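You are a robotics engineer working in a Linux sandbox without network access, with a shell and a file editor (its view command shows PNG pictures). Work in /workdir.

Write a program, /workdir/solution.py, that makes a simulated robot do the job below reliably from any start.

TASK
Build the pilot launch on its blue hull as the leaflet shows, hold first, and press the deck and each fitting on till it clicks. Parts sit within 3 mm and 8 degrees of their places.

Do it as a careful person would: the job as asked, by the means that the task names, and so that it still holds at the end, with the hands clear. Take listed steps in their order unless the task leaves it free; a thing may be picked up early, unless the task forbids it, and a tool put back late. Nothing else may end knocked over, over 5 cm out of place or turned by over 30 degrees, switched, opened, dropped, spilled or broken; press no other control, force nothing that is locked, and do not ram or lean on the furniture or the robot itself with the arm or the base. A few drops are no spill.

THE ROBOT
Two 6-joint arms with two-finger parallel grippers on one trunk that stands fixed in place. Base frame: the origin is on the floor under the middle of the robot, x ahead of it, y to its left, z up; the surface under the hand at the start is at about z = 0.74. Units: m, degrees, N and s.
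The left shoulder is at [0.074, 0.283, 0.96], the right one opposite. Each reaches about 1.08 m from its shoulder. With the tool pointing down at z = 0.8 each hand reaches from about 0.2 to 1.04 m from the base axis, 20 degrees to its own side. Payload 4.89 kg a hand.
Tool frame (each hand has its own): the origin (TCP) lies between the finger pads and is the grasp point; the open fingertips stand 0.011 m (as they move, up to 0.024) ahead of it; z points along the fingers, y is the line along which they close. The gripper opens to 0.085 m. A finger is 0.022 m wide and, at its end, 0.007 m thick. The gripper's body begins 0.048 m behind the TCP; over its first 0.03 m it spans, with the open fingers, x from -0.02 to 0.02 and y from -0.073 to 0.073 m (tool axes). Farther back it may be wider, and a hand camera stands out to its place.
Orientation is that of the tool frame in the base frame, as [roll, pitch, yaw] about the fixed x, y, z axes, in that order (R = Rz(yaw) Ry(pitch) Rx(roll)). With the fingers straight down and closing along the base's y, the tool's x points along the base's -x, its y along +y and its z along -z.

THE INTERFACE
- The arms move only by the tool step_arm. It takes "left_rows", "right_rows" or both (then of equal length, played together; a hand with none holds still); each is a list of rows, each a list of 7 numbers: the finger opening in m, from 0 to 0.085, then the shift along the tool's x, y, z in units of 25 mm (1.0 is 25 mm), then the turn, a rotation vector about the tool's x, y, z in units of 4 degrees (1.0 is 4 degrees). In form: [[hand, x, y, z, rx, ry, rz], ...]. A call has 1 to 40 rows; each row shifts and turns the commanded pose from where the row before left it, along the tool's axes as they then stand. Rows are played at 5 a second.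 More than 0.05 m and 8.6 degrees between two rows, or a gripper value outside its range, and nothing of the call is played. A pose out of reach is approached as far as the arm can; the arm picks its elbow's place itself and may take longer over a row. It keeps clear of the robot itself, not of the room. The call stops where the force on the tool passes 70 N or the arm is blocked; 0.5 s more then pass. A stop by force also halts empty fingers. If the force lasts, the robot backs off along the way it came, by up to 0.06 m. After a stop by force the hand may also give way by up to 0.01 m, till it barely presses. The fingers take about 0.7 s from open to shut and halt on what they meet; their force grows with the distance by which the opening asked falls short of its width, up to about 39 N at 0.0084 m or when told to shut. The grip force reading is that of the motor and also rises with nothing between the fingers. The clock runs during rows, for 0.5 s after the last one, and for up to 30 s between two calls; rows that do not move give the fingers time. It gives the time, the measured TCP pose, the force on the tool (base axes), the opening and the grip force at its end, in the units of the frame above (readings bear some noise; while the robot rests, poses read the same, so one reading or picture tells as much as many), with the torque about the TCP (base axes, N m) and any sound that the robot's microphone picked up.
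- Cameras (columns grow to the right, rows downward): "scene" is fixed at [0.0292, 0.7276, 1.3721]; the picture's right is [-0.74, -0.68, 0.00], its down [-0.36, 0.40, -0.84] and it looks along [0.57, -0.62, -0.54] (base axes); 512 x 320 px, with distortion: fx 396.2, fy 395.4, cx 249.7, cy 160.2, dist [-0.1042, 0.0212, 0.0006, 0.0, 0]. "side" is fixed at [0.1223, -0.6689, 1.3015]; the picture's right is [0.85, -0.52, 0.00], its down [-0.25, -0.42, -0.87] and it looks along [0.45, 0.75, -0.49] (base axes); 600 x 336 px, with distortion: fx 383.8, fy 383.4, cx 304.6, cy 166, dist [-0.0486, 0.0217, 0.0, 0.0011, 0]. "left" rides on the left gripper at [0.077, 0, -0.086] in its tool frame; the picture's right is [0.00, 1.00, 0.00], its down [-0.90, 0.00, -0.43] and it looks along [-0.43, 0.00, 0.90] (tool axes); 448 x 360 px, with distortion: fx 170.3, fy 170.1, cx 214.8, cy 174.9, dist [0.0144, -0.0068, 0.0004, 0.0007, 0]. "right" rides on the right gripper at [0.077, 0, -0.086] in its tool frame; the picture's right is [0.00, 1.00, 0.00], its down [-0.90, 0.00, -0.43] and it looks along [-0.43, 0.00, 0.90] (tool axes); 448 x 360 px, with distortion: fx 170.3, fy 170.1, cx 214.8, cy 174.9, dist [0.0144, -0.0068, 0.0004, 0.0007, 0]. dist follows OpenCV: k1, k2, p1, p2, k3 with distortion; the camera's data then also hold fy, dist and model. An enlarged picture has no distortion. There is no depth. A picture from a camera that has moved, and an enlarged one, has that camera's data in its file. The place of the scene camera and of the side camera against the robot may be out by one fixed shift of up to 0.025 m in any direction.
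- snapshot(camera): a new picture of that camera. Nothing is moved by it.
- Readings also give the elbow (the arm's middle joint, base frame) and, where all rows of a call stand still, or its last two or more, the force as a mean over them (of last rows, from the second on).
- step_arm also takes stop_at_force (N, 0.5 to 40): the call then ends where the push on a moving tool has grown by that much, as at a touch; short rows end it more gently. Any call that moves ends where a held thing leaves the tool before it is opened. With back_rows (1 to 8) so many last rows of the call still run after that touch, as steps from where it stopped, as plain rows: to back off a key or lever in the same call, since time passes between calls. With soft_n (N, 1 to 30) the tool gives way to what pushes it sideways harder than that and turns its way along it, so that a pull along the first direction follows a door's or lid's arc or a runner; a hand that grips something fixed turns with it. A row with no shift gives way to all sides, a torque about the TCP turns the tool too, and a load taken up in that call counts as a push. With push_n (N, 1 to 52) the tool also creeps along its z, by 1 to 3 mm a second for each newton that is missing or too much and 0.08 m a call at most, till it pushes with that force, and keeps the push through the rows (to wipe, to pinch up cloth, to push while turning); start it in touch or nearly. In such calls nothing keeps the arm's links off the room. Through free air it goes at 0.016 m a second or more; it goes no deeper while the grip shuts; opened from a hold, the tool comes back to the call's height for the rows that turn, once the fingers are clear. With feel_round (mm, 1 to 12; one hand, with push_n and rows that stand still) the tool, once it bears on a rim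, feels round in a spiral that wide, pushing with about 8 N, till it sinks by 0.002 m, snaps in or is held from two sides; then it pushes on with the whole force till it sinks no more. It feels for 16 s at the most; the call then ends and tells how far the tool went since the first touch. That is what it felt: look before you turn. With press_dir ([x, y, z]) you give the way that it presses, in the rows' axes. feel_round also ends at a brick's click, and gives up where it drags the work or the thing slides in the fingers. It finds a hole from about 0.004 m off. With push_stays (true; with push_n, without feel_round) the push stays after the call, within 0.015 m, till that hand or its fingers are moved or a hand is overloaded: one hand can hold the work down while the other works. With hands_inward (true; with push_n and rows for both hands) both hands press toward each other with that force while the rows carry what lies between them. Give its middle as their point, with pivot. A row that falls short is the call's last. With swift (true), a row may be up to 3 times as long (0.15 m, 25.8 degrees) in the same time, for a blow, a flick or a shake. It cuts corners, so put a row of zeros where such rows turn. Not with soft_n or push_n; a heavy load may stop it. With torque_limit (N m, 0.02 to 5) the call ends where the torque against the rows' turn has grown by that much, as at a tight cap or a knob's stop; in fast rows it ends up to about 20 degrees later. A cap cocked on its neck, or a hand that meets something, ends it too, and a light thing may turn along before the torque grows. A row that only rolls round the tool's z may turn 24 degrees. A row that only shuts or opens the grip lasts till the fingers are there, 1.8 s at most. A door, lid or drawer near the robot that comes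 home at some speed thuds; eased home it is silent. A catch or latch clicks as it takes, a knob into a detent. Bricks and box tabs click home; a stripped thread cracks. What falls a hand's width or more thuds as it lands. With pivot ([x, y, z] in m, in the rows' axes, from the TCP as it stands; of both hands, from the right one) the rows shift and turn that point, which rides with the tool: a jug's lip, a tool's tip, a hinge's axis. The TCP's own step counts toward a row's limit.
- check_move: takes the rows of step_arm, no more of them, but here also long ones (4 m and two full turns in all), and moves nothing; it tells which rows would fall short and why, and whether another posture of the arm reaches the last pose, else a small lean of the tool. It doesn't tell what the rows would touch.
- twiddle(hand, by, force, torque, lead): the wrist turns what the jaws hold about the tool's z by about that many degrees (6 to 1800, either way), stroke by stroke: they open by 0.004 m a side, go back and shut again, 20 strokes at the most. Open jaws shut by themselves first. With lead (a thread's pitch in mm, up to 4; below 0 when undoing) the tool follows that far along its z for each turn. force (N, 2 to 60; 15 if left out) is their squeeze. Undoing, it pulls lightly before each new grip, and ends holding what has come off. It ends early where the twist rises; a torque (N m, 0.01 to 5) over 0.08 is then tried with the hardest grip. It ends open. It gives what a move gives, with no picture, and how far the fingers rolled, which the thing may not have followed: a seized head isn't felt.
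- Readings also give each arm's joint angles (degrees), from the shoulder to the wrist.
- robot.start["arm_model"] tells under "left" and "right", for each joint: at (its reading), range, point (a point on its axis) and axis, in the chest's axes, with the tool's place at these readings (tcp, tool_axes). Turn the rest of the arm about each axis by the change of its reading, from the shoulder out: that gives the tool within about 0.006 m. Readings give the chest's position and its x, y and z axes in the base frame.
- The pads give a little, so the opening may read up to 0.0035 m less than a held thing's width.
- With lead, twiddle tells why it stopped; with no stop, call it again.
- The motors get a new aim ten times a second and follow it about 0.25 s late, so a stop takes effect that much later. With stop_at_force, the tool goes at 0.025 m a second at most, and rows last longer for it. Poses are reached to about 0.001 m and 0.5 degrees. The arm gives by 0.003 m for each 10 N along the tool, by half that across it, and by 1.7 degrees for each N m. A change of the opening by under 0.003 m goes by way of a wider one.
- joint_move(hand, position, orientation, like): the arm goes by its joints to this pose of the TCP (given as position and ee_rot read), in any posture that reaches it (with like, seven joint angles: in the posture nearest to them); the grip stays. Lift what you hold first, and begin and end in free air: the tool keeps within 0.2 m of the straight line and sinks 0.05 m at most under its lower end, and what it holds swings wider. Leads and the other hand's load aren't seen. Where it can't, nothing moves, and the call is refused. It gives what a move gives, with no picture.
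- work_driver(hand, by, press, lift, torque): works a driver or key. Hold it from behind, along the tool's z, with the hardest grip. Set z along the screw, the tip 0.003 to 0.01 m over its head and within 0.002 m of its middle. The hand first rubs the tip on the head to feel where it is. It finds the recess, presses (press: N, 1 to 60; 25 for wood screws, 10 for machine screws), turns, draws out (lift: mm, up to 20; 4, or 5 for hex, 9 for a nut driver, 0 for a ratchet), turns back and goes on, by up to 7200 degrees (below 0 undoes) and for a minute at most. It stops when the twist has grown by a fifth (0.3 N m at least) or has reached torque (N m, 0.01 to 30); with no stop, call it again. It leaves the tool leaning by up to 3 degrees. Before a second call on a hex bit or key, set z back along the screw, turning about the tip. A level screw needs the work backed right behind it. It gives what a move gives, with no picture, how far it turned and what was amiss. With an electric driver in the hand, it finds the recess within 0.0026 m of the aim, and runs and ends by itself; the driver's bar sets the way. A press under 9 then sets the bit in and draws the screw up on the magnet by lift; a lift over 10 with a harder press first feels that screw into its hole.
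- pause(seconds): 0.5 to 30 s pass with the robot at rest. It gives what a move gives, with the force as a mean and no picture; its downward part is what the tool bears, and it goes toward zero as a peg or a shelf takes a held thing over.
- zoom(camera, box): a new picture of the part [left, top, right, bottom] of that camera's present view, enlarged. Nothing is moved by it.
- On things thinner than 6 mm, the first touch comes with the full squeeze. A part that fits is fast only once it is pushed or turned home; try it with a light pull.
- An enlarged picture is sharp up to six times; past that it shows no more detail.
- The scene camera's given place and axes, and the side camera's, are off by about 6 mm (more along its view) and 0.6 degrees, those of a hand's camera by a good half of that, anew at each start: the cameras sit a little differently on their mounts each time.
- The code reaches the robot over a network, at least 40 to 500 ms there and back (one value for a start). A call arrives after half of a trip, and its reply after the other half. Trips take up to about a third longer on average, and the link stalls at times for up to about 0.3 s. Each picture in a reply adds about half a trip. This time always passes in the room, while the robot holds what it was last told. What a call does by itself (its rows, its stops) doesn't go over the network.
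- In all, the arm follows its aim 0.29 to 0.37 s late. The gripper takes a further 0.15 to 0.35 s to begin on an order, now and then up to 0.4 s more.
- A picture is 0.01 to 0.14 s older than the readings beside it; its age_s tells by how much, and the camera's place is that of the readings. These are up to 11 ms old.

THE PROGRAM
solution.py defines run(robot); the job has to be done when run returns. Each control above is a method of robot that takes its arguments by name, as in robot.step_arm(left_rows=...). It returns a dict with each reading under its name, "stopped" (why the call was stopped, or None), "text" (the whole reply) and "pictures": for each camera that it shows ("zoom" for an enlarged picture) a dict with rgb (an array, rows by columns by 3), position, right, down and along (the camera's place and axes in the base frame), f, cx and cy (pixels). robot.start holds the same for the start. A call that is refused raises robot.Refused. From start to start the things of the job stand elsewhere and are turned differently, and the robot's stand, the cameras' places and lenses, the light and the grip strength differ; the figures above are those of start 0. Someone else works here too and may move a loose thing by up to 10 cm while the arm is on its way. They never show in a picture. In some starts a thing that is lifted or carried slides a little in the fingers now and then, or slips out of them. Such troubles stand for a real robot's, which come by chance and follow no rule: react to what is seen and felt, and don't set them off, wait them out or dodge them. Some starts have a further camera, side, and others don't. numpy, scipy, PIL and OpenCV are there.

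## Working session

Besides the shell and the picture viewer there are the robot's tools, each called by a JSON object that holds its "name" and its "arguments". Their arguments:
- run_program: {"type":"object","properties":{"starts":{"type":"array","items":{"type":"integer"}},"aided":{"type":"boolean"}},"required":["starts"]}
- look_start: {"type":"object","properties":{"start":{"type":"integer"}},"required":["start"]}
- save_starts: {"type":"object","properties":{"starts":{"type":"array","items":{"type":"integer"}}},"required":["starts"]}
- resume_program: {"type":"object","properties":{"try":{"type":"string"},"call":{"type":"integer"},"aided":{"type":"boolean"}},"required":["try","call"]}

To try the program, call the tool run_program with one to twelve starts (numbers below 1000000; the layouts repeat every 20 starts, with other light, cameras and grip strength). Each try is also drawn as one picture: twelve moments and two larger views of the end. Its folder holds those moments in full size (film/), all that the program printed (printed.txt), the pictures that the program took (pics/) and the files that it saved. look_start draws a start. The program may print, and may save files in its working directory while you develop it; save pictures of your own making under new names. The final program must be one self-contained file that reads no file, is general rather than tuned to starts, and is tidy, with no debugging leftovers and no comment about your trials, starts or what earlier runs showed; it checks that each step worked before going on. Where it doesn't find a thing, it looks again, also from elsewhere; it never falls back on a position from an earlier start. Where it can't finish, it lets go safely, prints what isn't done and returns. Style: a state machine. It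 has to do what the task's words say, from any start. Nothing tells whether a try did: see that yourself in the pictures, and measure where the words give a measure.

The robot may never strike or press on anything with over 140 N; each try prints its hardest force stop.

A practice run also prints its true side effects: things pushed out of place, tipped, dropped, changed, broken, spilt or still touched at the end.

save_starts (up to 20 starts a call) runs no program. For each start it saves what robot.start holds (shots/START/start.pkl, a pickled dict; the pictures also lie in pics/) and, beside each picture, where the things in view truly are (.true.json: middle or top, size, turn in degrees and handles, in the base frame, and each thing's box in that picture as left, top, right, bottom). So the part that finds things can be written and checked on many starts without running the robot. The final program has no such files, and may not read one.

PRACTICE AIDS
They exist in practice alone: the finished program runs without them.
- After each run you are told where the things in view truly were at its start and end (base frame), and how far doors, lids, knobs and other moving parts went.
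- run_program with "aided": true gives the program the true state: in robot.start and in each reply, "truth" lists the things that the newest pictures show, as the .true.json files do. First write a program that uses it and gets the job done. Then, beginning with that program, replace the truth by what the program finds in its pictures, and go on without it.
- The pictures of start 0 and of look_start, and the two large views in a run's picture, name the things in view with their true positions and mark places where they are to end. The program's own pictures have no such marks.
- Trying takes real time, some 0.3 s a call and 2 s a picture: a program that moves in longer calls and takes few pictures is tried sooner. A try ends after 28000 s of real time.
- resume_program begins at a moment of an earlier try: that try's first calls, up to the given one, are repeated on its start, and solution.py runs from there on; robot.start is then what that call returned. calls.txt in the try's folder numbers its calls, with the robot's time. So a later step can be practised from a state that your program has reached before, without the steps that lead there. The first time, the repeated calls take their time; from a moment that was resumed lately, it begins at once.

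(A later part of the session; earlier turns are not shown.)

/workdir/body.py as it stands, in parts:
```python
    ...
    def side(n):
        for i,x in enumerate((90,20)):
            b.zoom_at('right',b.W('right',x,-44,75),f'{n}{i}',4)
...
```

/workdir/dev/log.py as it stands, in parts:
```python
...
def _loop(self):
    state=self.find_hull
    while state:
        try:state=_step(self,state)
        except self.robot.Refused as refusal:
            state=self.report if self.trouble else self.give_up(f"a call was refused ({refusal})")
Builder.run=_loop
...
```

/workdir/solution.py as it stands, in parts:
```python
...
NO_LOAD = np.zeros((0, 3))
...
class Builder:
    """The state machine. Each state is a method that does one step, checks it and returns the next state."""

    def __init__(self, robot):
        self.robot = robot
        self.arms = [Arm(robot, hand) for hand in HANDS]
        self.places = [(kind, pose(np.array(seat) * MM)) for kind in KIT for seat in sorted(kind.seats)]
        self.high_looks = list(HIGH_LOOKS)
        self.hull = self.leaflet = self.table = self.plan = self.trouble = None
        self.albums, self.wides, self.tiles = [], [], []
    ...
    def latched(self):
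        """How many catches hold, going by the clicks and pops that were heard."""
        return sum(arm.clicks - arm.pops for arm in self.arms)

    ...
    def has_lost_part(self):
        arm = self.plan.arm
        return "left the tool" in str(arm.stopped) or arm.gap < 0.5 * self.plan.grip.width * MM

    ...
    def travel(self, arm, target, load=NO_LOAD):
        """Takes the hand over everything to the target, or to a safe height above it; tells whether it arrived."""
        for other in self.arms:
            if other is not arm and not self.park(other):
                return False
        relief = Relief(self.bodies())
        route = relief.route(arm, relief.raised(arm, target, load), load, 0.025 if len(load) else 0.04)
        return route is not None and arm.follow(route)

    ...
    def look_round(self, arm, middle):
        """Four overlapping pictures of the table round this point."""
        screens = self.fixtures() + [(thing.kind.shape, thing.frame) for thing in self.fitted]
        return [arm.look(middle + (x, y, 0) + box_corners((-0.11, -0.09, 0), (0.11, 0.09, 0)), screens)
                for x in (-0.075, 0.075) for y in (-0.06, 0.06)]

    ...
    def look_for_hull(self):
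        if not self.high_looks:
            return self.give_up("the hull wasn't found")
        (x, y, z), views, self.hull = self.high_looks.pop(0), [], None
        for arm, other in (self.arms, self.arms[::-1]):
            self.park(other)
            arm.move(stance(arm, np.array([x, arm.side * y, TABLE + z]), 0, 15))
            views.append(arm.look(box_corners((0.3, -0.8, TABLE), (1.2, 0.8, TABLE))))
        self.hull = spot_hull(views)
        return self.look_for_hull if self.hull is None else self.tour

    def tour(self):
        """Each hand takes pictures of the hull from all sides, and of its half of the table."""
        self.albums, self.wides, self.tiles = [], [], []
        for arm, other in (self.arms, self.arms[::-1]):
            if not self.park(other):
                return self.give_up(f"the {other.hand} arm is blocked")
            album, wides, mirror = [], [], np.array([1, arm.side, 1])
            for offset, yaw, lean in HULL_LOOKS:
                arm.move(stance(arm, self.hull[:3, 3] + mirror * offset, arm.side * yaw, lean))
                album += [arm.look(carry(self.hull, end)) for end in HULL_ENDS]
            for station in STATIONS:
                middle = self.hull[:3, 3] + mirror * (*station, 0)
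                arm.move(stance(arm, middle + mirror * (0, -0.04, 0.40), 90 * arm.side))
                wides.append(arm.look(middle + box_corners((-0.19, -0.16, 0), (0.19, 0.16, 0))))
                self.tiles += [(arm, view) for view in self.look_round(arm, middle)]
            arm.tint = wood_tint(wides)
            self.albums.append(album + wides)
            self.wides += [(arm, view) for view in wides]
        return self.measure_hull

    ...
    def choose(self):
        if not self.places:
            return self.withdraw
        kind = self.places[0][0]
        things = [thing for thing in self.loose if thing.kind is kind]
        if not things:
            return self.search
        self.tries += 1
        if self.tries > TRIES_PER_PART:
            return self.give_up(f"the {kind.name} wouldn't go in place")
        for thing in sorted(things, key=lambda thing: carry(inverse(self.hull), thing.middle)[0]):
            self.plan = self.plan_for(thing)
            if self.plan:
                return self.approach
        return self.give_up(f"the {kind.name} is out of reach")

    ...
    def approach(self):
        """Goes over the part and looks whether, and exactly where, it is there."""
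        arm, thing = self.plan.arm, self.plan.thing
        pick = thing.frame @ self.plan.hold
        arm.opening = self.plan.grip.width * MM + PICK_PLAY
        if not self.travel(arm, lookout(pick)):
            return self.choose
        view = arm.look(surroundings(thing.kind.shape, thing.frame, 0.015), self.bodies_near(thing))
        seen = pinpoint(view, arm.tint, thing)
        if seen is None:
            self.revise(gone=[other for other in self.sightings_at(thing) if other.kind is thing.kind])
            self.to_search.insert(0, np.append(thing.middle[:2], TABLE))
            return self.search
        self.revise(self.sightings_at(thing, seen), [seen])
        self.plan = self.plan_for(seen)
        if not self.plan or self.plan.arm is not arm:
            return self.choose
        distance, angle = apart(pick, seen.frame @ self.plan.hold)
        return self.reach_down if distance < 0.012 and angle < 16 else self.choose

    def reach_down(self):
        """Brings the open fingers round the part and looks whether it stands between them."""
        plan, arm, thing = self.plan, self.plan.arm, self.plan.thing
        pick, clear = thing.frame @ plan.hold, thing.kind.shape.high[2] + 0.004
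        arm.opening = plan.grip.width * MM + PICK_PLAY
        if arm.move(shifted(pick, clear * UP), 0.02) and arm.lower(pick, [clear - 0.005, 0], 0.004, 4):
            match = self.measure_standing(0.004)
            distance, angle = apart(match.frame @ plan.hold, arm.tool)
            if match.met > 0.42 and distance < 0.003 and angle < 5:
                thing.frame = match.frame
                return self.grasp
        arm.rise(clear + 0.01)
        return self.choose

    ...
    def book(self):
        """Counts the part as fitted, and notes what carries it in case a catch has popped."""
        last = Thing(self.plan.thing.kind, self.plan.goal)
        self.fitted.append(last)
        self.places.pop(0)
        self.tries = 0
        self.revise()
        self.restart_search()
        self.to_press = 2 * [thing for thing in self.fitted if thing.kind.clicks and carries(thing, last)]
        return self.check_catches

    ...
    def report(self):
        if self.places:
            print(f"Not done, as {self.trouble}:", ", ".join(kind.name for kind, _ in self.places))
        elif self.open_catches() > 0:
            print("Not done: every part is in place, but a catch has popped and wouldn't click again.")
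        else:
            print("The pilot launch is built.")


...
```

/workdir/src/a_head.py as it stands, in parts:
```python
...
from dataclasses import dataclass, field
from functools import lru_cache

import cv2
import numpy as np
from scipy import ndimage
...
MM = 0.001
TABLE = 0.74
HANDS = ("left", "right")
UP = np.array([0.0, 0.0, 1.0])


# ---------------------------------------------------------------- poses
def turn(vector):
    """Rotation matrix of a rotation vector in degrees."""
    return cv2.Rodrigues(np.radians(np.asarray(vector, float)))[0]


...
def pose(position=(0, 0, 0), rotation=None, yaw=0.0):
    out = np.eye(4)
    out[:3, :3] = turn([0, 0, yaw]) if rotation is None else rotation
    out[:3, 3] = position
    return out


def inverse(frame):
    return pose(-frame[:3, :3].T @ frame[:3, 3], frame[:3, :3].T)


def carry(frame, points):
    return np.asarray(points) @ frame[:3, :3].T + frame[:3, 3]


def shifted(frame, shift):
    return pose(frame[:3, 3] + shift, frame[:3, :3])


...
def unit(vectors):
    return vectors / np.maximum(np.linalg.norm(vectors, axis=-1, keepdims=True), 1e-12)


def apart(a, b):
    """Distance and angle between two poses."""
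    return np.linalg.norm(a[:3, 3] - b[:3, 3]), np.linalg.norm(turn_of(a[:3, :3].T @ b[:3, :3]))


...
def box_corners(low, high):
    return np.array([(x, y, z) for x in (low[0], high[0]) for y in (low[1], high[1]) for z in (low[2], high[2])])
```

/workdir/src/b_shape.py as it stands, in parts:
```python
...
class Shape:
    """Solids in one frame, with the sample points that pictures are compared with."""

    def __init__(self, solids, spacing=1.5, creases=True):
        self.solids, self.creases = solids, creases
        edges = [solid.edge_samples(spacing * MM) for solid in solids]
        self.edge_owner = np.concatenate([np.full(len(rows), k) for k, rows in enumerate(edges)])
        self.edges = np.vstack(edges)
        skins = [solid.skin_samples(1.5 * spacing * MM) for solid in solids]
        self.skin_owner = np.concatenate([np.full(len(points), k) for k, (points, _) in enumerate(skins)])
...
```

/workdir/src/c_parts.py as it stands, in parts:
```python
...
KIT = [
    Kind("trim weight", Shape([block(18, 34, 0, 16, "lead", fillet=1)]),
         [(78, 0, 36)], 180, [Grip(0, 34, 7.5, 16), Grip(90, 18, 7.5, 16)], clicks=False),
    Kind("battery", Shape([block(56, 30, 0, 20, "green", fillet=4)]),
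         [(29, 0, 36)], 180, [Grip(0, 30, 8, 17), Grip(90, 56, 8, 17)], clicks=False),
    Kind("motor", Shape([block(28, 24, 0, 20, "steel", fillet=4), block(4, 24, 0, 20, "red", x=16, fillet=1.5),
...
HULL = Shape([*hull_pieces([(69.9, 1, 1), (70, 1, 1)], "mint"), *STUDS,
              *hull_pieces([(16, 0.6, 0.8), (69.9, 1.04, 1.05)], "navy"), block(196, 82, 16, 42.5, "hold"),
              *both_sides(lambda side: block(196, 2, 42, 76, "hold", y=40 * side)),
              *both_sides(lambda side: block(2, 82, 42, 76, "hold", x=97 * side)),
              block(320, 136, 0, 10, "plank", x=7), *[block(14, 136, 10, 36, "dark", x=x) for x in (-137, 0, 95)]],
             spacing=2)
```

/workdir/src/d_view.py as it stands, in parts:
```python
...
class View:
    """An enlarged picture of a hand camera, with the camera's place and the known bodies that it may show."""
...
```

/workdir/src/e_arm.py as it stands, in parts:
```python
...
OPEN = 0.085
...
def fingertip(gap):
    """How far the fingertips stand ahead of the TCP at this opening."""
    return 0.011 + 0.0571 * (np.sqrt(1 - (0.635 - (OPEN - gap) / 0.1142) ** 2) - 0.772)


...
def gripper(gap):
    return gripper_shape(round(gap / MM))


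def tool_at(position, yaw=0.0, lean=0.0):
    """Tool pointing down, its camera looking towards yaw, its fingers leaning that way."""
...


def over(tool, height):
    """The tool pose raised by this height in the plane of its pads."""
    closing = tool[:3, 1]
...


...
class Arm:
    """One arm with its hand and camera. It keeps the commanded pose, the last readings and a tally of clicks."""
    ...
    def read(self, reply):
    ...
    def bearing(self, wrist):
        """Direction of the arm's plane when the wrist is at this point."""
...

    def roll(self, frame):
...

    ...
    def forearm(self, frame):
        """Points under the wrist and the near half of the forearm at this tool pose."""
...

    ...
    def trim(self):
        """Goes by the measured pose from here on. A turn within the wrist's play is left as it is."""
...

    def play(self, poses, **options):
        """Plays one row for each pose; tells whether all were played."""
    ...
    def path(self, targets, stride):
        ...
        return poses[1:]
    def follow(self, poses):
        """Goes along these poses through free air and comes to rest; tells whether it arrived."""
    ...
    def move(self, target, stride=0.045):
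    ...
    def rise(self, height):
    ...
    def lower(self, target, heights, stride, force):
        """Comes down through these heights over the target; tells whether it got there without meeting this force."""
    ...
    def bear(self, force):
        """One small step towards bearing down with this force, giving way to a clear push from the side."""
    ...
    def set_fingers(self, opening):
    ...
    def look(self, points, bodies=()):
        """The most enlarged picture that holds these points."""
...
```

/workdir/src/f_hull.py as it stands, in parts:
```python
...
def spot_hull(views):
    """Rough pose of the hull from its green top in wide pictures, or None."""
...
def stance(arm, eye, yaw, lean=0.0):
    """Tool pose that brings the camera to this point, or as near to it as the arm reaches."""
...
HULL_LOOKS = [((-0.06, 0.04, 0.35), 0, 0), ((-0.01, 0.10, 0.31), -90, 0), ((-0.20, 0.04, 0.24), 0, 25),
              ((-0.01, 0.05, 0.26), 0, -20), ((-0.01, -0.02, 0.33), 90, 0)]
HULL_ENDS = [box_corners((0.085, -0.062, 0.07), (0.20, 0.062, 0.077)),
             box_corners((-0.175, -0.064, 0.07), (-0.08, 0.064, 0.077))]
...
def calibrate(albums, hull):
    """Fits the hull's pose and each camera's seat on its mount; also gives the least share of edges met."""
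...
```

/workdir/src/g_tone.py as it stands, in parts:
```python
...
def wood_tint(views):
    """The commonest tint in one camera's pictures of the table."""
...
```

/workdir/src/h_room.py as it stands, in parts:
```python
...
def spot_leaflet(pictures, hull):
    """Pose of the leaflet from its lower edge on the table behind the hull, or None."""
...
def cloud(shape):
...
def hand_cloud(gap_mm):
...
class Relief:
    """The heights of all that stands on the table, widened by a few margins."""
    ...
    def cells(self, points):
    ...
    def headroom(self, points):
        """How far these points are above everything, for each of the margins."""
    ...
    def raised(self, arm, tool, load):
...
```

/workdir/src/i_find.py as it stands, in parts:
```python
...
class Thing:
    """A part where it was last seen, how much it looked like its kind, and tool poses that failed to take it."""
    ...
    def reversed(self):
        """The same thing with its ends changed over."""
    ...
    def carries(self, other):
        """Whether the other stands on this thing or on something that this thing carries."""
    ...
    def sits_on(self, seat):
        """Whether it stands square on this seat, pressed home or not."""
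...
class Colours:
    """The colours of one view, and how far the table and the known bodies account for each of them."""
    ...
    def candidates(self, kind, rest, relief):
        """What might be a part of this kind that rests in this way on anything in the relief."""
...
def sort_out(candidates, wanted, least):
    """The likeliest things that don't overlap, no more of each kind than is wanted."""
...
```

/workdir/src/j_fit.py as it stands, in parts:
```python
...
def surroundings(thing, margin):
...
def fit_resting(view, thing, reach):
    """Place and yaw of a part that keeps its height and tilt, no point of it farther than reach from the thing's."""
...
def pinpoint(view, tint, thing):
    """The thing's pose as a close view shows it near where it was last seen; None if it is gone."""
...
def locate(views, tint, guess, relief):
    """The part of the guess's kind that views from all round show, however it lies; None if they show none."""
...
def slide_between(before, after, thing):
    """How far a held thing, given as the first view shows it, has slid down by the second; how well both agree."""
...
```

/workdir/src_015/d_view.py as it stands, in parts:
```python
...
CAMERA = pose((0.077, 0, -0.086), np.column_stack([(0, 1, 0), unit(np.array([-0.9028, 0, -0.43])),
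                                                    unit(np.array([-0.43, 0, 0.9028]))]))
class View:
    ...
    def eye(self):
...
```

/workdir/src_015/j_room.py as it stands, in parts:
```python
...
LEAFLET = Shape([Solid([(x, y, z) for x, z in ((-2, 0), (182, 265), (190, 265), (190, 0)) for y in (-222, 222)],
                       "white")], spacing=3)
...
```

```bash
cd /workdir && cat > src/k_plan.py <<'E'


# ---------------------------------------------------------------- choosing arm and grip

PICK_PLAY, RELEASE_PLAY = 0.010, 0.007
STEEPEST_LEAN = -70


@dataclass(eq=False)
class Plan:
    """Which arm takes a thing, the tool's pose in the thing's frame and the width there, and where the thing goes."""
    arm: Arm
    thing: Thing
    hold: np.ndarray
    width: float
    goal: np.ndarray
    cost: float
    to_seat: bool


def hold_of(grip, yaw, lean):
    """Tool pose in a part's frame, with the lowest corner of the fingertips at the grip's lower limit."""
    middle = (grip.low + grip.high) / 2
    beyond = (middle - grip.low - 11 * abs(np.sin(np.radians(lean)))) / np.cos(np.radians(lean))
    return tool_at((grip.x * MM, 0, middle * MM), yaw, lean) @ pose((0, 0, beyond * MM - fingertip(grip.width * MM)))


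def hold_once_shut(hold, tool, frame):
    """The hold on a part that stood at this pose as the fingers shut; their pads centre and square it."""
    shift = carry(frame, hold[:3, 3]) - tool[:3, 3]
    shift -= tool[:3, 1] * (shift @ tool[:3, 1])
    return inverse(shifted(tool @ inverse(hold), shift)) @ tool


def alike(kind):
    """The turns about its own upright after which a part looks the same."""
    return [pose(yaw=yaw) for yaw in range(0, 360, kind.period or 15)]


def lookout(tool):
    """The pose from which the camera checks a place before the fingers go down to it."""
    return shifted(tool @ pose((0, 0, -0.05)), 0.025 * UP)


def awkwardness(arm, tool, gap, relief):
    """What speaks against this tool pose: little reach, little room, a wrist far round; infinite if it can't be."""
    slack = min(arm.slack(tool), arm.slack(lookout(tool)))
    if slack < 0.006:
        return np.inf
    points = np.vstack([carry(tool, hand_cloud(round(gap / MM))), arm.forearm(tool)])
    room = (np.inf, 4, 2, 0.7, 0)[np.sum(relief.headroom(points) > 0.7 * MM)]
    across = max(0, -arm.side * tool[1, 3])
    return room + 80 * max(0, 0.04 - slack) + (arm.roll(tool) / 150) ** 2 + 3 * across


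def pick_cost(arm, thing, hold, width, relief):
    """What speaks against taking the thing so, also a hidden view of it, another way to go, or failures like it."""
    tool = thing.frame @ hold
    cost = awkwardness(arm, tool, width + PICK_PLAY, relief)
    if cost < np.inf:
        sight = np.linspace((*tool[:2, 3], thing.bottom + 0.008), carry(lookout(tool), CAMERA[:3, 3]), 40)
        distance, angle = apart(arm.tool, lookout(tool))
        cost += 3 * np.sum(relief.headroom(sight)[[0, 2]] < 0) + 0.5 * (distance > 0.03 or angle > 10)
        cost += sum(4 * (apart(tool, failed)[0] < 0.005 and abs(tool[:3, 1] @ failed[:3, 1]) > 0.95)
                    for failed in thing.failed_picks)
    return cost


def lean_cost(lean):
    return (lean / 16) ** 2 + abs(lean) / 12


def plan_fitting(arms, thing, seat, relief):
    """The least awkward way for one arm to take an upright thing and put it on its seat, or None."""
    kind, best = thing.kind, Plan(*[None] * 5, cost=np.inf, to_seat=True)
    ways = [(lean_cost(lean) + 1.5 * (number > 0), hold_of(grip, yaw, lean), grip.width * MM)
            for lean in (0, 10, -10, 20, -20) for number, grip in enumerate(kind.grips)
            for yaw in (grip.angle, grip.angle + 180)[:1 + (kind.period == 360)]]
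    for (cost, hold, width), arm in product(ways, arms):
        if cost >= best.cost:
            continue
        picking, spin = min(((pick_cost(arm, thing, spin @ hold, width, relief), spin) for spin in alike(kind)),
                            key=first)
        if cost + picking >= best.cost:
            continue
        placing, goal = min(((awkwardness(arm, seat @ other @ hold, width + RELEASE_PLAY, relief), seat @ other)
                             for other in alike(kind)), key=first)
        if cost + picking + placing < best.cost:
            best = Plan(arm, thing, spin @ hold, width, goal @ inverse(spin), cost + picking + placing, True)
    return best if best.arm else None


def plan_pressing(arms, thing, relief):
    """The arm, tool pose and opening with which fingertips best press on a part at its seat, or None."""
    for x, gap, height in np.multiply(thing.kind.ledges or [(0, 0, thing.kind.shape.high[2] / MM)], MM):
        options = []
        for arm, yaw in product(arms, range(0, 360, 180 if gap else 45)):
            tool = thing.frame @ tool_at((x, 0, height + fingertip(gap)), yaw)
            distance, angle = apart(arm.tool, tool)
            options.append((awkwardness(arm, over(tool, 0.004), gap, relief) + 8 * distance + angle / 180, arm, tool))
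        cost, arm, tool = min(options, key=first)
        if cost < np.inf:
            return arm, tool, gap
    return None


# ---------------------------------------------------------------- standing a part up on a free spot

@lru_cache(maxsize=None)
def square_lines(kind):
    """The directions that are square to a part's faces or to its round side."""
    lines = np.vstack([sign * spin[:3, :3].T for spin in alike(kind) for sign in (-1, 1)])
    return np.unique(lines.round(9) + 0.0, axis=0)


def hold_at(thing, tips):
    """The hold and width with the fingertips' middle at this pose, centred on the thing; None if it doesn't fit."""
    x, y, z = carry(inverse(tips) @ thing.frame, cloud(thing.kind.shape)).T
    between = y[(abs(x) < 0.010) & (-0.03 < z) & (z < -MM)]
    if len(between) < 20 or not 0.005 < np.ptp(between) < OPEN - PICK_PLAY or z[abs(x) < 0.022].min() < -0.055:
        return None
    width = np.ptp(between)
    return inverse(thing.frame) @ tips @ pose((0, between.min() + width / 2, -fingertip(width))), width


def loose_holds(thing):
    """Ways to take a thing however it lies: what speaks against each, the hold and the width."""
    shape, grip = thing.kind.shape, thing.kind.grips[0]
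    centre = carry(thing.frame, np.array([grip.x, 0, (grip.low + grip.high) / 2]) * MM)
    for closing in square_lines(thing.kind) @ thing.frame[:3, :3].T:
        if abs(closing[2]) > 0.55:
            continue
        down = unit(closing * closing[2] - UP)
        plumb = np.column_stack([np.cross(closing, down), closing, down])
        for offset, lean, most in product((0, 7, -7, 14, -14), (0, 12, -12, 25, -25, 40, -40), (0.008, 0.003)):
            anchor, axes = centre + offset * MM * plumb[:, 0], plumb @ turn([0, -lean, 0])
            within = np.abs(carry(inverse(thing.frame), anchor) - shape.middle) < (shape.high - shape.low) / 2 - 2 * MM
            corner = 0.011 * abs(axes[2, 0]) + (grip.width * MM / 2 + 0.012) * abs(closing[2])
            depth = min(most, (anchor[2] - corner - thing.bottom - 2 * MM) / -axes[2, 2])
            taken = within.all() and depth > 2 * MM and hold_at(thing, pose(anchor + depth * axes[:, 2], axes))
            if taken:
                yield lean_cost(lean) / 2 + abs(offset) / 5 + 8 * abs(closing[2]) + 200 * (0.008 - depth), *taken


def ways_down(kind, hold, width):
    """Poses over the origin in which a held part can be let go, each with what speaks against it."""
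    for up in square_lines(kind):
        x, y, z = up @ hold[:3, :3]
        lean = np.degrees(np.arctan2(-x, -z))
        if abs(y) > 0.05 or not STEEPEST_LEAN - 11 < lean < 45:
            continue
        tool = tool_at((0, 0, 0), 0, max(lean, STEEPEST_LEAN))
        frame = tool @ inverse(hold)
        points = carry(frame, kind.shape.corners)
        floor = points[:, 2].min()
        fall = max(0, floor + 1.5 * MM - carry(tool, hand_cloud(round((width + RELEASE_PLAY) / MM)))[:, 2].min())
        if fall < 0.004:
            turns_left = 1 - up[2]
            cost = 20 * turns_left + abs(lean) / 40 + max(0, STEEPEST_LEAN - lean) / 5 + 500 * fall
            yield cost, shifted(frame, (*-points.mean(0)[:2], fall - floor))


def free_spots(shape, relief, table, near):
    """Some places within the known stretch of table, the roomiest and nearest first."""
    planes = ConvexHull(table).equations
    low, high = table.min(0), table.max(0)
    spots = np.mgrid[low[0]:high[0]:0.015, low[1]:high[1]:0.015, TABLE:TABLE + 1].reshape(3, -1).T
    spots = spots[(spots[:, :2] @ planes[:, :2].T + planes[:, 2]).max(1) < -0.015]
    room = ndimage.distance_transform_edt(relief.layers[1] < TABLE + MM)[relief.cells(spots)] * Relief.CELL
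    cost = np.linalg.norm(spots[:, :2] - near, axis=1) - 8 * np.minimum(room, shape.radius + 0.05)
    chosen = []
    while len(chosen) < 12:
        chosen.append(spots[cost.argmin()])
        cost[np.linalg.norm(spots - chosen[-1], axis=1) < 0.04] = np.inf
    return chosen


def best_stand(arm, shape, hold, width, frame, relief, spots):
    """The least awkward goal on one of the spots for a part that is let go in this pose: its cost, and the goal."""
    best = np.inf, None
    for number, spot in enumerate(spots):
        if number / 3 < best[0]:
            for goal in (pose(spot, yaw=yaw) @ frame for yaw in range(0, 360, 30)):
                cost = number / 3 + awkwardness(arm, goal @ hold, width + RELEASE_PLAY, relief)
                if cost < best[0] and relief.headroom(carry(goal, cloud(shape)))[-1] > -MM:
                    best = cost, goal
    return best


def plan_relay(arms, thing, relief, spots):
    """The least awkward way to put a thing on a free spot, as nearly upright as one move allows; or None."""
    best = Plan(*[None] * 5, cost=np.inf, to_seat=False)
    ways = sorted(((cost + turning, hold, width, frame) for cost, hold, width in loose_holds(thing)
                   for turning, frame in ways_down(thing.kind, hold, width)), key=first)
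    for (cost, hold, width, frame), arm in product(ways, arms):
        picking = pick_cost(arm, thing, hold, width, relief) if cost + 1 < best.cost else np.inf
        if cost + picking + 1 < best.cost:
            placing, goal = best_stand(arm, thing.kind.shape, hold, width, frame, relief, spots)
            if cost + picking + placing < best.cost:
                best = Plan(arm, thing, hold, width, goal, cost + picking + placing, False)
    return best if best.arm else None
E
cat > src/z_main.py <<'E'


# ---------------------------------------------------------------- the job

STATIONS = [(0.14, 0.12), (-0.15, 0.12), (-0.15, 0.36), (0.14, 0.36)]
HIGH_LOOKS = [(0.55, 0.10, 0.48), (0.70, 0.25, 0.42), (0.45, 0.30, 0.48)]
TRIES_PER_PART = 18
PRESSES = (1.2, 1.8, 2.5, 3.5, 5, 7)
SEATED, ON_STUD = 2.5 * MM, 6.2 * MM


class Builder:
    """The state machine. Each state is a method that does one step, checks it and returns the next state."""

    def __init__(self, robot):
        self.robot = robot
        self.arms = [Arm(robot, hand) for hand in HANDS]
        self.places = [(kind, pose(np.array(seat) * MM)) for kind in KIT for seat in sorted(kind.seats)]
        self.high_looks = list(HIGH_LOOKS)
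        self.hull = self.leaflet = self.table = self.trouble = None
        self.albums, self.wides, self.tiles = [], [], []
        self.loose, self.fitted = [], []
        self.leads, self.to_press = [], []
        self.lead = self.plan = self.in_hand = self.grasp_view = self.grasp_gap = None
        self.tries = self.presses = self.clicks_before = self.latched_before = 0

    def run(self):
        state = self.find_hull
        while state:
            try:
                state = state()
            except self.robot.Refused as refusal:
                state = self.report if self.trouble else self.give_up(f"a call was refused ({refusal})")

    # What is known of the table and the boat

    @property
    def seated(self):
        """The part whose turn it is, as it will sit on the boat."""
        kind, seat = self.places[0]
        return Thing(kind, self.hull @ seat)

    def fixtures(self):
        return [(shape, frame) for shape, frame in ((HULL, self.hull), (LEAFLET, self.leaflet)) if frame is not None]

    def bodies(self, without=None):
        things = [thing for thing in self.loose + self.fitted if thing is not without]
        return self.fixtures() + [(thing.kind.shape, thing.frame) for thing in things]

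    def missing(self):
        return list((Counter(kind for kind, _ in self.places) - Counter(thing.kind for thing in self.loose)).elements())

    def spots_for(self, thing, relief):
        return free_spots(thing.kind.shape, relief, self.table, (self.arms[0].base[0] + 0.45, 0))

    def clicks(self):
        return sum(arm.clicks for arm in self.arms)

    def latched(self):
        """How many catches hold, going by the clicks and pops that were heard."""
        return sum(arm.clicks - arm.pops for arm in self.arms)

    def open_catches(self):
        return sum(thing.kind.clicks for thing in self.fitted) - self.latched()

    def height_over_goal(self):
        return self.plan.arm.tool[2, 3] - (self.plan.goal @ self.plan.hold)[2, 3]

    def is_home(self):
        if self.plan.thing.kind.clicks:
            return self.latched() > self.latched_before and self.height_over_goal() < 3 * SEATED
        return self.height_over_goal() < SEATED and self.plan.arm.force[2] > 1

    def has_lost_part(self):
        arm = self.plan.arm
        return "left the tool" in str(arm.stopped) or arm.gap < 0.5 * self.plan.width

    # Moves that several states share

    def travel(self, arm, target, load=NO_LOAD):
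        """Takes the hand over everything to the target, or to a safe height above it; tells whether it arrived."""
        for other in self.arms:
            if other is not arm and not self.park(other):
                return False
        relief = Relief(self.bodies())
        route = relief.route(arm, relief.raised(arm, target, load), load, 0.025 if len(load) else 0.04)
        return route is not None and arm.follow(route)

    def park(self, arm):
        if apart(arm.tool, arm.rest)[0] < 0.03:
            return True
        route = Relief(self.bodies()).route(arm, arm.rest, NO_LOAD, 0.04) if self.fixtures() else None
        return arm.follow(route or arm.path([arm.rest], 0.04))

    def look_round(self, arm, middle):
        """Four overlapping pictures of the table round this point."""
        return [arm.look(middle + (x, y, 0) + box_corners((-0.11, -0.09, 0), (0.11, 0.09, 0)), self.bodies())
                for x in (-0.075, 0.075) for y in (-0.06, 0.06)]

    def look_at(self, arm, thing, margin):
        return arm.look(surroundings(thing, margin), self.bodies(thing))

    def come_near(self, arm, target):
        """Lowers the tool, ever more slowly, to just over the target; tells whether it got there freely."""
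        for height, stride in ((0.022, 0.005), (0.012, 0.0015)):
            if arm.tool[2, 3] - target[2, 3] > height + 0.002 and not arm.lower(target, [height], stride, 4):
                return False
        for _ in range(3):
            if not arm.lower(target, [0.009], 0.001, 2.5):
                return False
            if np.linalg.norm((target - arm.tool)[:2, 3]) < 0.5 * MM:
                break
        return True

    def press(self, thing, forces):
        """Presses on a part with the fingertips, harder and harder till it clicks; tells whether it felt seated."""
        pressing = plan_pressing(self.arms, thing, Relief(self.bodies()))
        if not pressing:
            return False
        arm, tool, arm.opening = pressing
        if not self.travel(arm, tool):
            return False
        clicks, felt = self.clicks(), False
        if self.come_near(arm, tool):
            for force in forces:
                felt = not arm.lower(tool, [-0.005], 0.00025, force) or self.clicks() > clicks
                if not felt or self.clicks() > clicks:
                    break
        height = arm.tool[2, 3] - tool[2, 3]
        arm.trim()
        arm.rise(0.03)
        return felt and height < SEATED

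    def let_go(self):
        arm = self.plan.arm
        if np.linalg.norm(arm.force) > 2:
            arm.bear(0.5)
        arm.set_fingers(self.plan.width + RELEASE_PLAY)
        arm.trim()
        arm.rise(Thing(self.plan.thing.kind, arm.tool @ inverse(self.plan.hold)).height + 0.02)
        self.in_hand = None

    def give_up(self, trouble):
        self.trouble = trouble
        return self.set_aside if self.in_hand else self.withdraw

    def look_for(self, point, *guesses):
        """Lists where to seek a part: at the guesses, round this point, on its seat, then all over the table."""
        stations = [self.hull[:3, 3] + (x, side * y, 0) for side in (1, -1) for x, y in STATIONS]
        stations.sort(key=lambda station: np.linalg.norm(station - point))
        self.leads = [*[(self.examine, guess) for guess in guesses], (self.sweep, np.append(point[:2], TABLE)),
                      (self.examine, self.seated), *[(self.sweep, station) for station in stations]]
        return self.withdraw if self.trouble else self.choose

    # States: finding hull and parts

    def find_hull(self):
        pictures = self.robot.start["pictures"]
        self.hull = spot_hull([View(pictures[arm.hand], arm.tool, arm.mount, [(gripper(arm.gap), arm.tool)])
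                               for arm in self.arms])
        return self.look_for_hull if self.hull is None else self.tour

    def look_for_hull(self):
        if not self.high_looks:
            return self.give_up("the hull wasn't found")
        (x, y, z), views, self.hull = self.high_looks.pop(0), [], None
        for arm, other in (self.arms, self.arms[::-1]):
            self.park(other)
            arm.move(stance(arm, np.array([x, arm.side * y, TABLE + z]), 0, 15))
            views.append(arm.look(box_corners((0.3, -0.8, TABLE), (1.2, 0.8, TABLE))))
        self.hull = spot_hull(views)
        return self.look_for_hull if self.hull is None else self.tour

    def tour(self):
        """Each hand takes pictures of the hull from all sides, and of its half of the table."""
        self.albums, self.wides, self.tiles = [], [], []
        for arm, other in (self.arms, self.arms[::-1]):
            if not self.park(other):
                return self.give_up(f"the {other.hand} arm is blocked")
            album, wides, mirror = [], [], np.array([1, arm.side, 1])
            for offset, yaw, lean in HULL_LOOKS:
                arm.move(stance(arm, self.hull[:3, 3] + mirror * offset, arm.side * yaw, lean))
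                album += [arm.look(carry(self.hull, end)) for end in HULL_ENDS]
            for station in STATIONS:
                middle = self.hull[:3, 3] + mirror * (*station, 0)
                arm.move(stance(arm, middle + mirror * (0, -0.04, 0.40), 90 * arm.side))
                wides.append(arm.look(middle + box_corners((-0.19, -0.16, 0), (0.19, 0.16, 0))))
                self.tiles += [(arm, view) for view in self.look_round(arm, middle)]
            arm.tint = wood_tint(wides)
            self.albums.append(album + wides)
            self.wides += [(arm, view) for view in wides]
        return self.measure_hull

    def measure_hull(self):
        hull, mounts, met = calibrate(self.albums, self.hull)
        if met < 0.6:
            return self.look_for_hull
        self.hull = hull
        for arm, mount in zip(self.arms, mounts):
            arm.mount = mount
        return self.survey

    def survey(self):
        """Finds the leaflet and the parts in the pictures of the tour."""
        for arm, view in self.wides + self.tiles:
            view.frame, view.bodies[1:] = view.tool @ CAMERA @ arm.mount, self.fixtures()
        self.leaflet = spot_leaflet([Colours(view, arm.tint) for arm, view in self.wides], self.hull)
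        found, bare = [], Relief([])
        for arm, view in self.tiles:
            view.bodies[1:] = self.fixtures()
            colours = Colours(view, arm.tint)
            found += [thing for kind in KIT for thing in colours.candidates(kind, np.eye(3), bare)]
        self.loose = sort_out(found, self.missing(), 0.3)
        self.table = np.array([*carry(self.hull, HULL.corners)[:, :2], *[thing.middle[:2] for thing in self.loose]])
        return self.look_for(self.hull[:3, 3])

    def sweep(self):
        """Looks down on the table round a point for anything like the missing parts, lying in any way."""
        arm = self.arms[int(self.lead[1] < 0)]
        arm.opening = OPEN
        if self.travel(arm, stance(arm, self.lead + (-0.04, 0, 0.40), 0)):
            pictures = [Colours(view, arm.tint) for view in self.look_round(arm, self.lead)]
            relief = Relief(self.bodies())
            found = [thing for colours, kind in product(pictures, dict.fromkeys(self.missing()))
                     for rest in rests(kind) for thing in colours.candidates(kind, rest, relief)]
            self.leads[:0] = [(self.examine, thing) for thing in sort_out(found, 3 * self.missing(), 0.2)]
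        return self.choose

    def examine(self):
        """Looks closely from all round whether a missing part is near the lead, and how it lies."""
        guess, views = self.lead, []
        if guess.kind not in self.missing():
            return self.choose
        arm, reach = self.arms[int(guess.middle[1] < 0)], guess.kind.shape.radius + 0.025
        arm.opening = OPEN
        for yaw in arm.bearing(guess.middle) + np.array([-135, -45, 45, 135]):
            if self.travel(arm, stance(arm, guess.middle + turn([0, 0, yaw]) @ (-0.13, 0, 0.24), yaw)):
                views.append(arm.look(guess.middle + reach * np.vstack([np.eye(3), -np.eye(3)]), self.bodies()))
        thing = views and locate(views, arm.tint, guess, Relief(self.bodies()))
        if thing and not any(map(thing.overlaps, self.loose + self.fitted)):
            self.loose.append(thing)
        return self.choose

    # States: taking a part

    def choose(self):
        """Seeks what is missing first; then takes up the next part, a fallen one of its kind before the others."""
        if self.missing() and self.leads:
            state, self.lead = self.leads.pop(0)
            return state
        kind = self.seated.kind
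        things = [thing for thing in self.loose if thing.kind is kind]
        if not things:
            return self.give_up(f"the {kind.name} wasn't found")
        self.tries += 1
        if self.tries > TRIES_PER_PART:
            return self.give_up(f"the {kind.name} wouldn't go in place")
        if self.presses % 3 < 2 and any(thing.sits_on(self.seated.frame) for thing in things):
            return self.press_on
        for thing in sorted(things, key=lambda thing: (thing.upright and thing.bottom < TABLE + MM,
                                                       carry(inverse(self.hull), thing.middle)[0])):
            self.plan = self.plan_for(thing)
            if self.plan:
                return self.approach
        return self.give_up(f"the {kind.name} is out of reach")

    def plan_for(self, thing):
        relief = Relief(self.bodies(thing))
        return (thing.upright and plan_fitting(self.arms, thing, self.seated.frame, relief)
                or plan_relay(self.arms, thing, relief, self.spots_for(thing, relief)))

    def approach(self):
        """Goes over the part and looks whether, and exactly where, it is there."""
        arm, thing = self.plan.arm, self.plan.thing
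        pick = thing.frame @ self.plan.hold
        arm.opening = self.plan.width + PICK_PLAY
        if not self.travel(arm, lookout(pick)):
            thing.failed_picks.append(pick)
            return self.choose
        frame = pinpoint(self.look_at(arm, thing, 0.015), arm.tint, thing)
        if frame is None:
            self.loose.remove(thing)
            return self.look_for(thing.middle)
        thing.frame = frame
        self.plan = self.plan_for(thing)
        if not self.plan or self.plan.arm is not arm:
            return self.choose
        distance, angle = apart(pick, frame @ self.plan.hold)
        return self.reach_down if distance < 0.012 and angle < 16 else self.choose

    def reach_down(self):
        """Brings the open fingers round the part and looks whether it stands between them."""
        plan, arm, thing = self.plan, self.plan.arm, self.plan.thing
        pick, clear = thing.frame @ plan.hold, thing.height + 0.004
        arm.opening = plan.width + PICK_PLAY
        if arm.move(over(pick, clear), 0.02) and arm.lower(pick, [clear - 0.005, 0], 0.004, 4):
            match = fit_resting(self.look_at(arm, thing, 0.006), thing, 0.004)
            distance, angle = apart(match.thing.frame @ plan.hold, arm.tool)
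            if match.met > 0.42 and distance < 0.003 and angle < 5:
                thing.frame = match.thing.frame
                return self.grasp
        arm.rise(clear + 0.01)
        return self.miss_pick

    def grasp(self):
        plan, arm, thing = self.plan, self.plan.arm, self.plan.thing
        arm.set_fingers(0)
        if abs(arm.gap - plan.width) > 0.004:
            self.let_go()
            return self.miss_pick
        self.grasp_view, self.grasp_gap = self.look_at(arm, thing, 0.006), arm.gap
        match = fit_resting(self.grasp_view, thing, 0.0015)
        plan.hold = hold_once_shut(plan.hold, arm.tool, (match.thing if match.met > 0.5 else thing).frame)
        self.loose.remove(thing)
        self.in_hand = thing
        return self.carry_over if plan.to_seat else self.draw_out

    def miss_pick(self):
        """Notes a pick that failed. After every other one the part is examined anew."""
        thing = self.plan.thing
        thing.failed_picks.append(thing.frame @ self.plan.hold)
        if len(thing.failed_picks) % 2:
            return self.choose
        self.loose.remove(thing)
        return self.look_for(thing.middle, thing)

    def draw_out(self):
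        """Gently draws a part out of its corner, along the fingers."""
        arm = self.plan.arm
        arm.play(arm.path([arm.aim @ pose((0, 0, -0.025))], 0.004), stop_at_force=8)
        return self.lose_part if self.has_lost_part() else self.carry_over

    def carry_over(self):
        plan = self.plan
        load = carry(inverse(plan.hold), cloud(plan.thing.kind.shape))
        arrived = self.travel(plan.arm, plan.goal @ plan.hold, load)
        if self.has_lost_part():
            return self.lose_part
        if not plan.to_seat:
            return self.set_down
        return self.check_hold if arrived else self.set_aside

    def check_hold(self):
        """Looks whether the part still sits in the fingers as it was taken, and allows for its sliding down."""
        plan, arm = self.plan, self.plan.arm
        then, now = (Thing(plan.thing.kind, tool @ inverse(plan.hold)) for tool in (self.grasp_view.tool, arm.tool))
        slide, agreement = slide_between(self.grasp_view, self.look_at(arm, now, 0.006), then)
        if agreement < 0.2 or abs(arm.gap - self.grasp_gap) > 1.5 * MM:
            return self.set_aside
        plan.hold = inverse(shifted(now.frame, -slide * UP)) @ arm.tool
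        return self.insert

    def set_aside(self):
        """Takes the part to a free spot, or else back to where it was, to be taken afresh."""
        plan, kind, relief = self.plan, self.plan.thing.kind, Relief(self.bodies())
        _, frame = min(ways_down(kind, plan.hold, plan.width), key=first, default=(0, np.eye(4)))
        spots = self.spots_for(plan.thing, relief)
        _, goal = best_stand(plan.arm, kind.shape, plan.hold, plan.width, frame, relief, spots)
        plan.goal, plan.to_seat = plan.thing.frame if goal is None else goal, False
        return self.carry_over

    def set_down(self):
        plan, arm = self.plan, self.plan.arm
        goal = plan.goal @ plan.hold
        if np.linalg.norm((goal - arm.tool)[:2, 3]) > 0.015:
            goal = pose((*arm.tool[:2, 3], goal[2, 3]), arm.tool[:3, :3])
        if self.come_near(arm, goal):
            arm.lower(goal, [-MM], 0.0007, 2)
        thing = Thing(plan.thing.kind, goal @ inverse(plan.hold))
        self.let_go()
        return self.look_for(thing.middle, thing)

    def lose_part(self):
        arm, self.in_hand = self.plan.arm, None
        arm.rise(0.04)
        return self.look_for(arm.tool[:3, 3])

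    # States: fitting a part

    def insert(self):
        """Presses a part into the hull. Onto another part it is only started, as the arm could pull that one loose."""
        plan, arm = self.plan, self.plan.arm
        goal, on_part = plan.goal @ plan.hold, any(thing.carries(self.seated) for thing in self.fitted if thing.kind.clicks)
        if self.come_near(arm, goal):
            if on_part:
                arm.lower(goal, [ON_STUD], 0.0005, 1.2)
            else:
                arm.lower(goal, [-0.002], 0.0007, 2.5)
                for force in np.linspace(3, 7, 12):
                    if not (self.is_home() or self.has_lost_part() or self.height_over_goal() < -2 * SEATED):
                        arm.bear(force)
        if self.has_lost_part():
            return self.lose_part
        return self.release if self.height_over_goal() < ON_STUD + 1.5 * MM else self.back_off

    def back_off(self):
        self.plan.arm.trim()
        self.plan.arm.rise(0.02)
        return self.lose_part if self.has_lost_part() else self.set_aside

    def release(self):
        self.let_go()
        self.loose.append(self.seated)
        self.presses += -self.presses % 3
        clicked = self.seated.kind.clicks and self.latched() > self.latched_before
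        return self.book if clicked else self.press_on

    def press_on(self):
        """Presses the part home with the fingertips; of one that doesn't click they only feel the height."""
        seated = self.seated
        felt = self.press(seated, PRESSES[:4 + self.presses] if seated.kind.clicks else PRESSES[:1])
        self.presses += 1
        if felt and (self.clicks() > self.clicks_before or not seated.kind.clicks):
            return self.book
        self.take_off_list(seated)
        return self.look_for(seated.middle, seated)

    def take_off_list(self, seated):
        self.loose = [thing for thing in self.loose if not (thing.kind is seated.kind and thing.sits_on(seated.frame))]

    def book(self):
        """Counts the part as fitted, and notes what carries it in case a catch has popped."""
        last = self.seated
        bearers = [thing for thing in reversed(self.fitted) if thing.kind.clicks and thing.carries(last)]
        self.to_press = 2 * [*bearers, last]
        self.take_off_list(last)
        self.fitted.append(last)
        self.places.pop(0)
        return self.check_catches

    def check_catches(self):
        if self.open_catches() > 0 and self.to_press:
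            return self.press_again
        self.tries = self.presses = 0
        self.clicks_before, self.latched_before = self.clicks(), self.latched()
        return self.look_for(self.hull[:3, 3]) if self.places else self.withdraw

    def press_again(self):
        self.press(self.to_press.pop(0), PRESSES[:4])
        return self.check_catches

    # States: the end

    def withdraw(self):
        for arm in self.arms:
            self.park(arm)
        return self.report

    def report(self):
        if self.places:
            print(f"Not done, as {self.trouble}:", ", ".join(kind.name for kind, _ in self.places))
        elif self.open_catches() > 0:
            print("Not done: every part is in place, but a catch has popped and wouldn't click again.")
        else:
            print("The pilot launch is built.")


def run(robot):
    Builder(robot).run()
E
python3 - <<'E'
def sub(f,a,b,n=1):
    s=open(f).read();assert s.count(a)>=1,(f,a);open(f,'w').write(s.replace(a,b) if n==0 else s.replace(a,b,n))
sub('/workdir/src/a_head.py','from functools import lru_cache\n','from functools import lru_cache\nfrom itertools import product\nfrom operator import itemgetter\n')
sub('/workdir/src/a_head.py','UP = np.array([0.0, 0.0, 1.0])\n','UP = np.array([0.0, 0.0, 1.0])\nfirst = itemgetter(0)\n')
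E
grep -n "first" src/*.py | grep -v "key=first" | head -20
```

```text
src/a_head.py:19:first = itemgetter(0)
src/b_shape.py:99:        point, first, second = self.edges[:, :3], self.edges[:, 6:9], self.edges[:, 9:12]
src/b_shape.py:100:        facing_first = ((eye - point) * first).sum(1) > 0
src/b_shape.py:102:        contour = facing_first != facing_second
src/b_shape.py:103:        crease = facing_first & facing_second & ((first * second).sum(1) < 0.75) & self.creases
src/e_arm.py:140:        for first in range(0, len(poses), 40):
src/e_arm.py:141:            part = poses[first:first + 40]
src/i_find.py:54:    """The ways in which a part can lie, upright first."""
src/j_fit.py:117:    """How far a held thing, given as the first view shows it, has slid down by the second; how well both agree."""
src/k_plan.py:164:    """Some places within the known stretch of table, the roomiest and nearest first."""
src/z_main.py:247:        """Seeks what is missing first; then takes up the next part, a fallen one of its kind before the others."""
```

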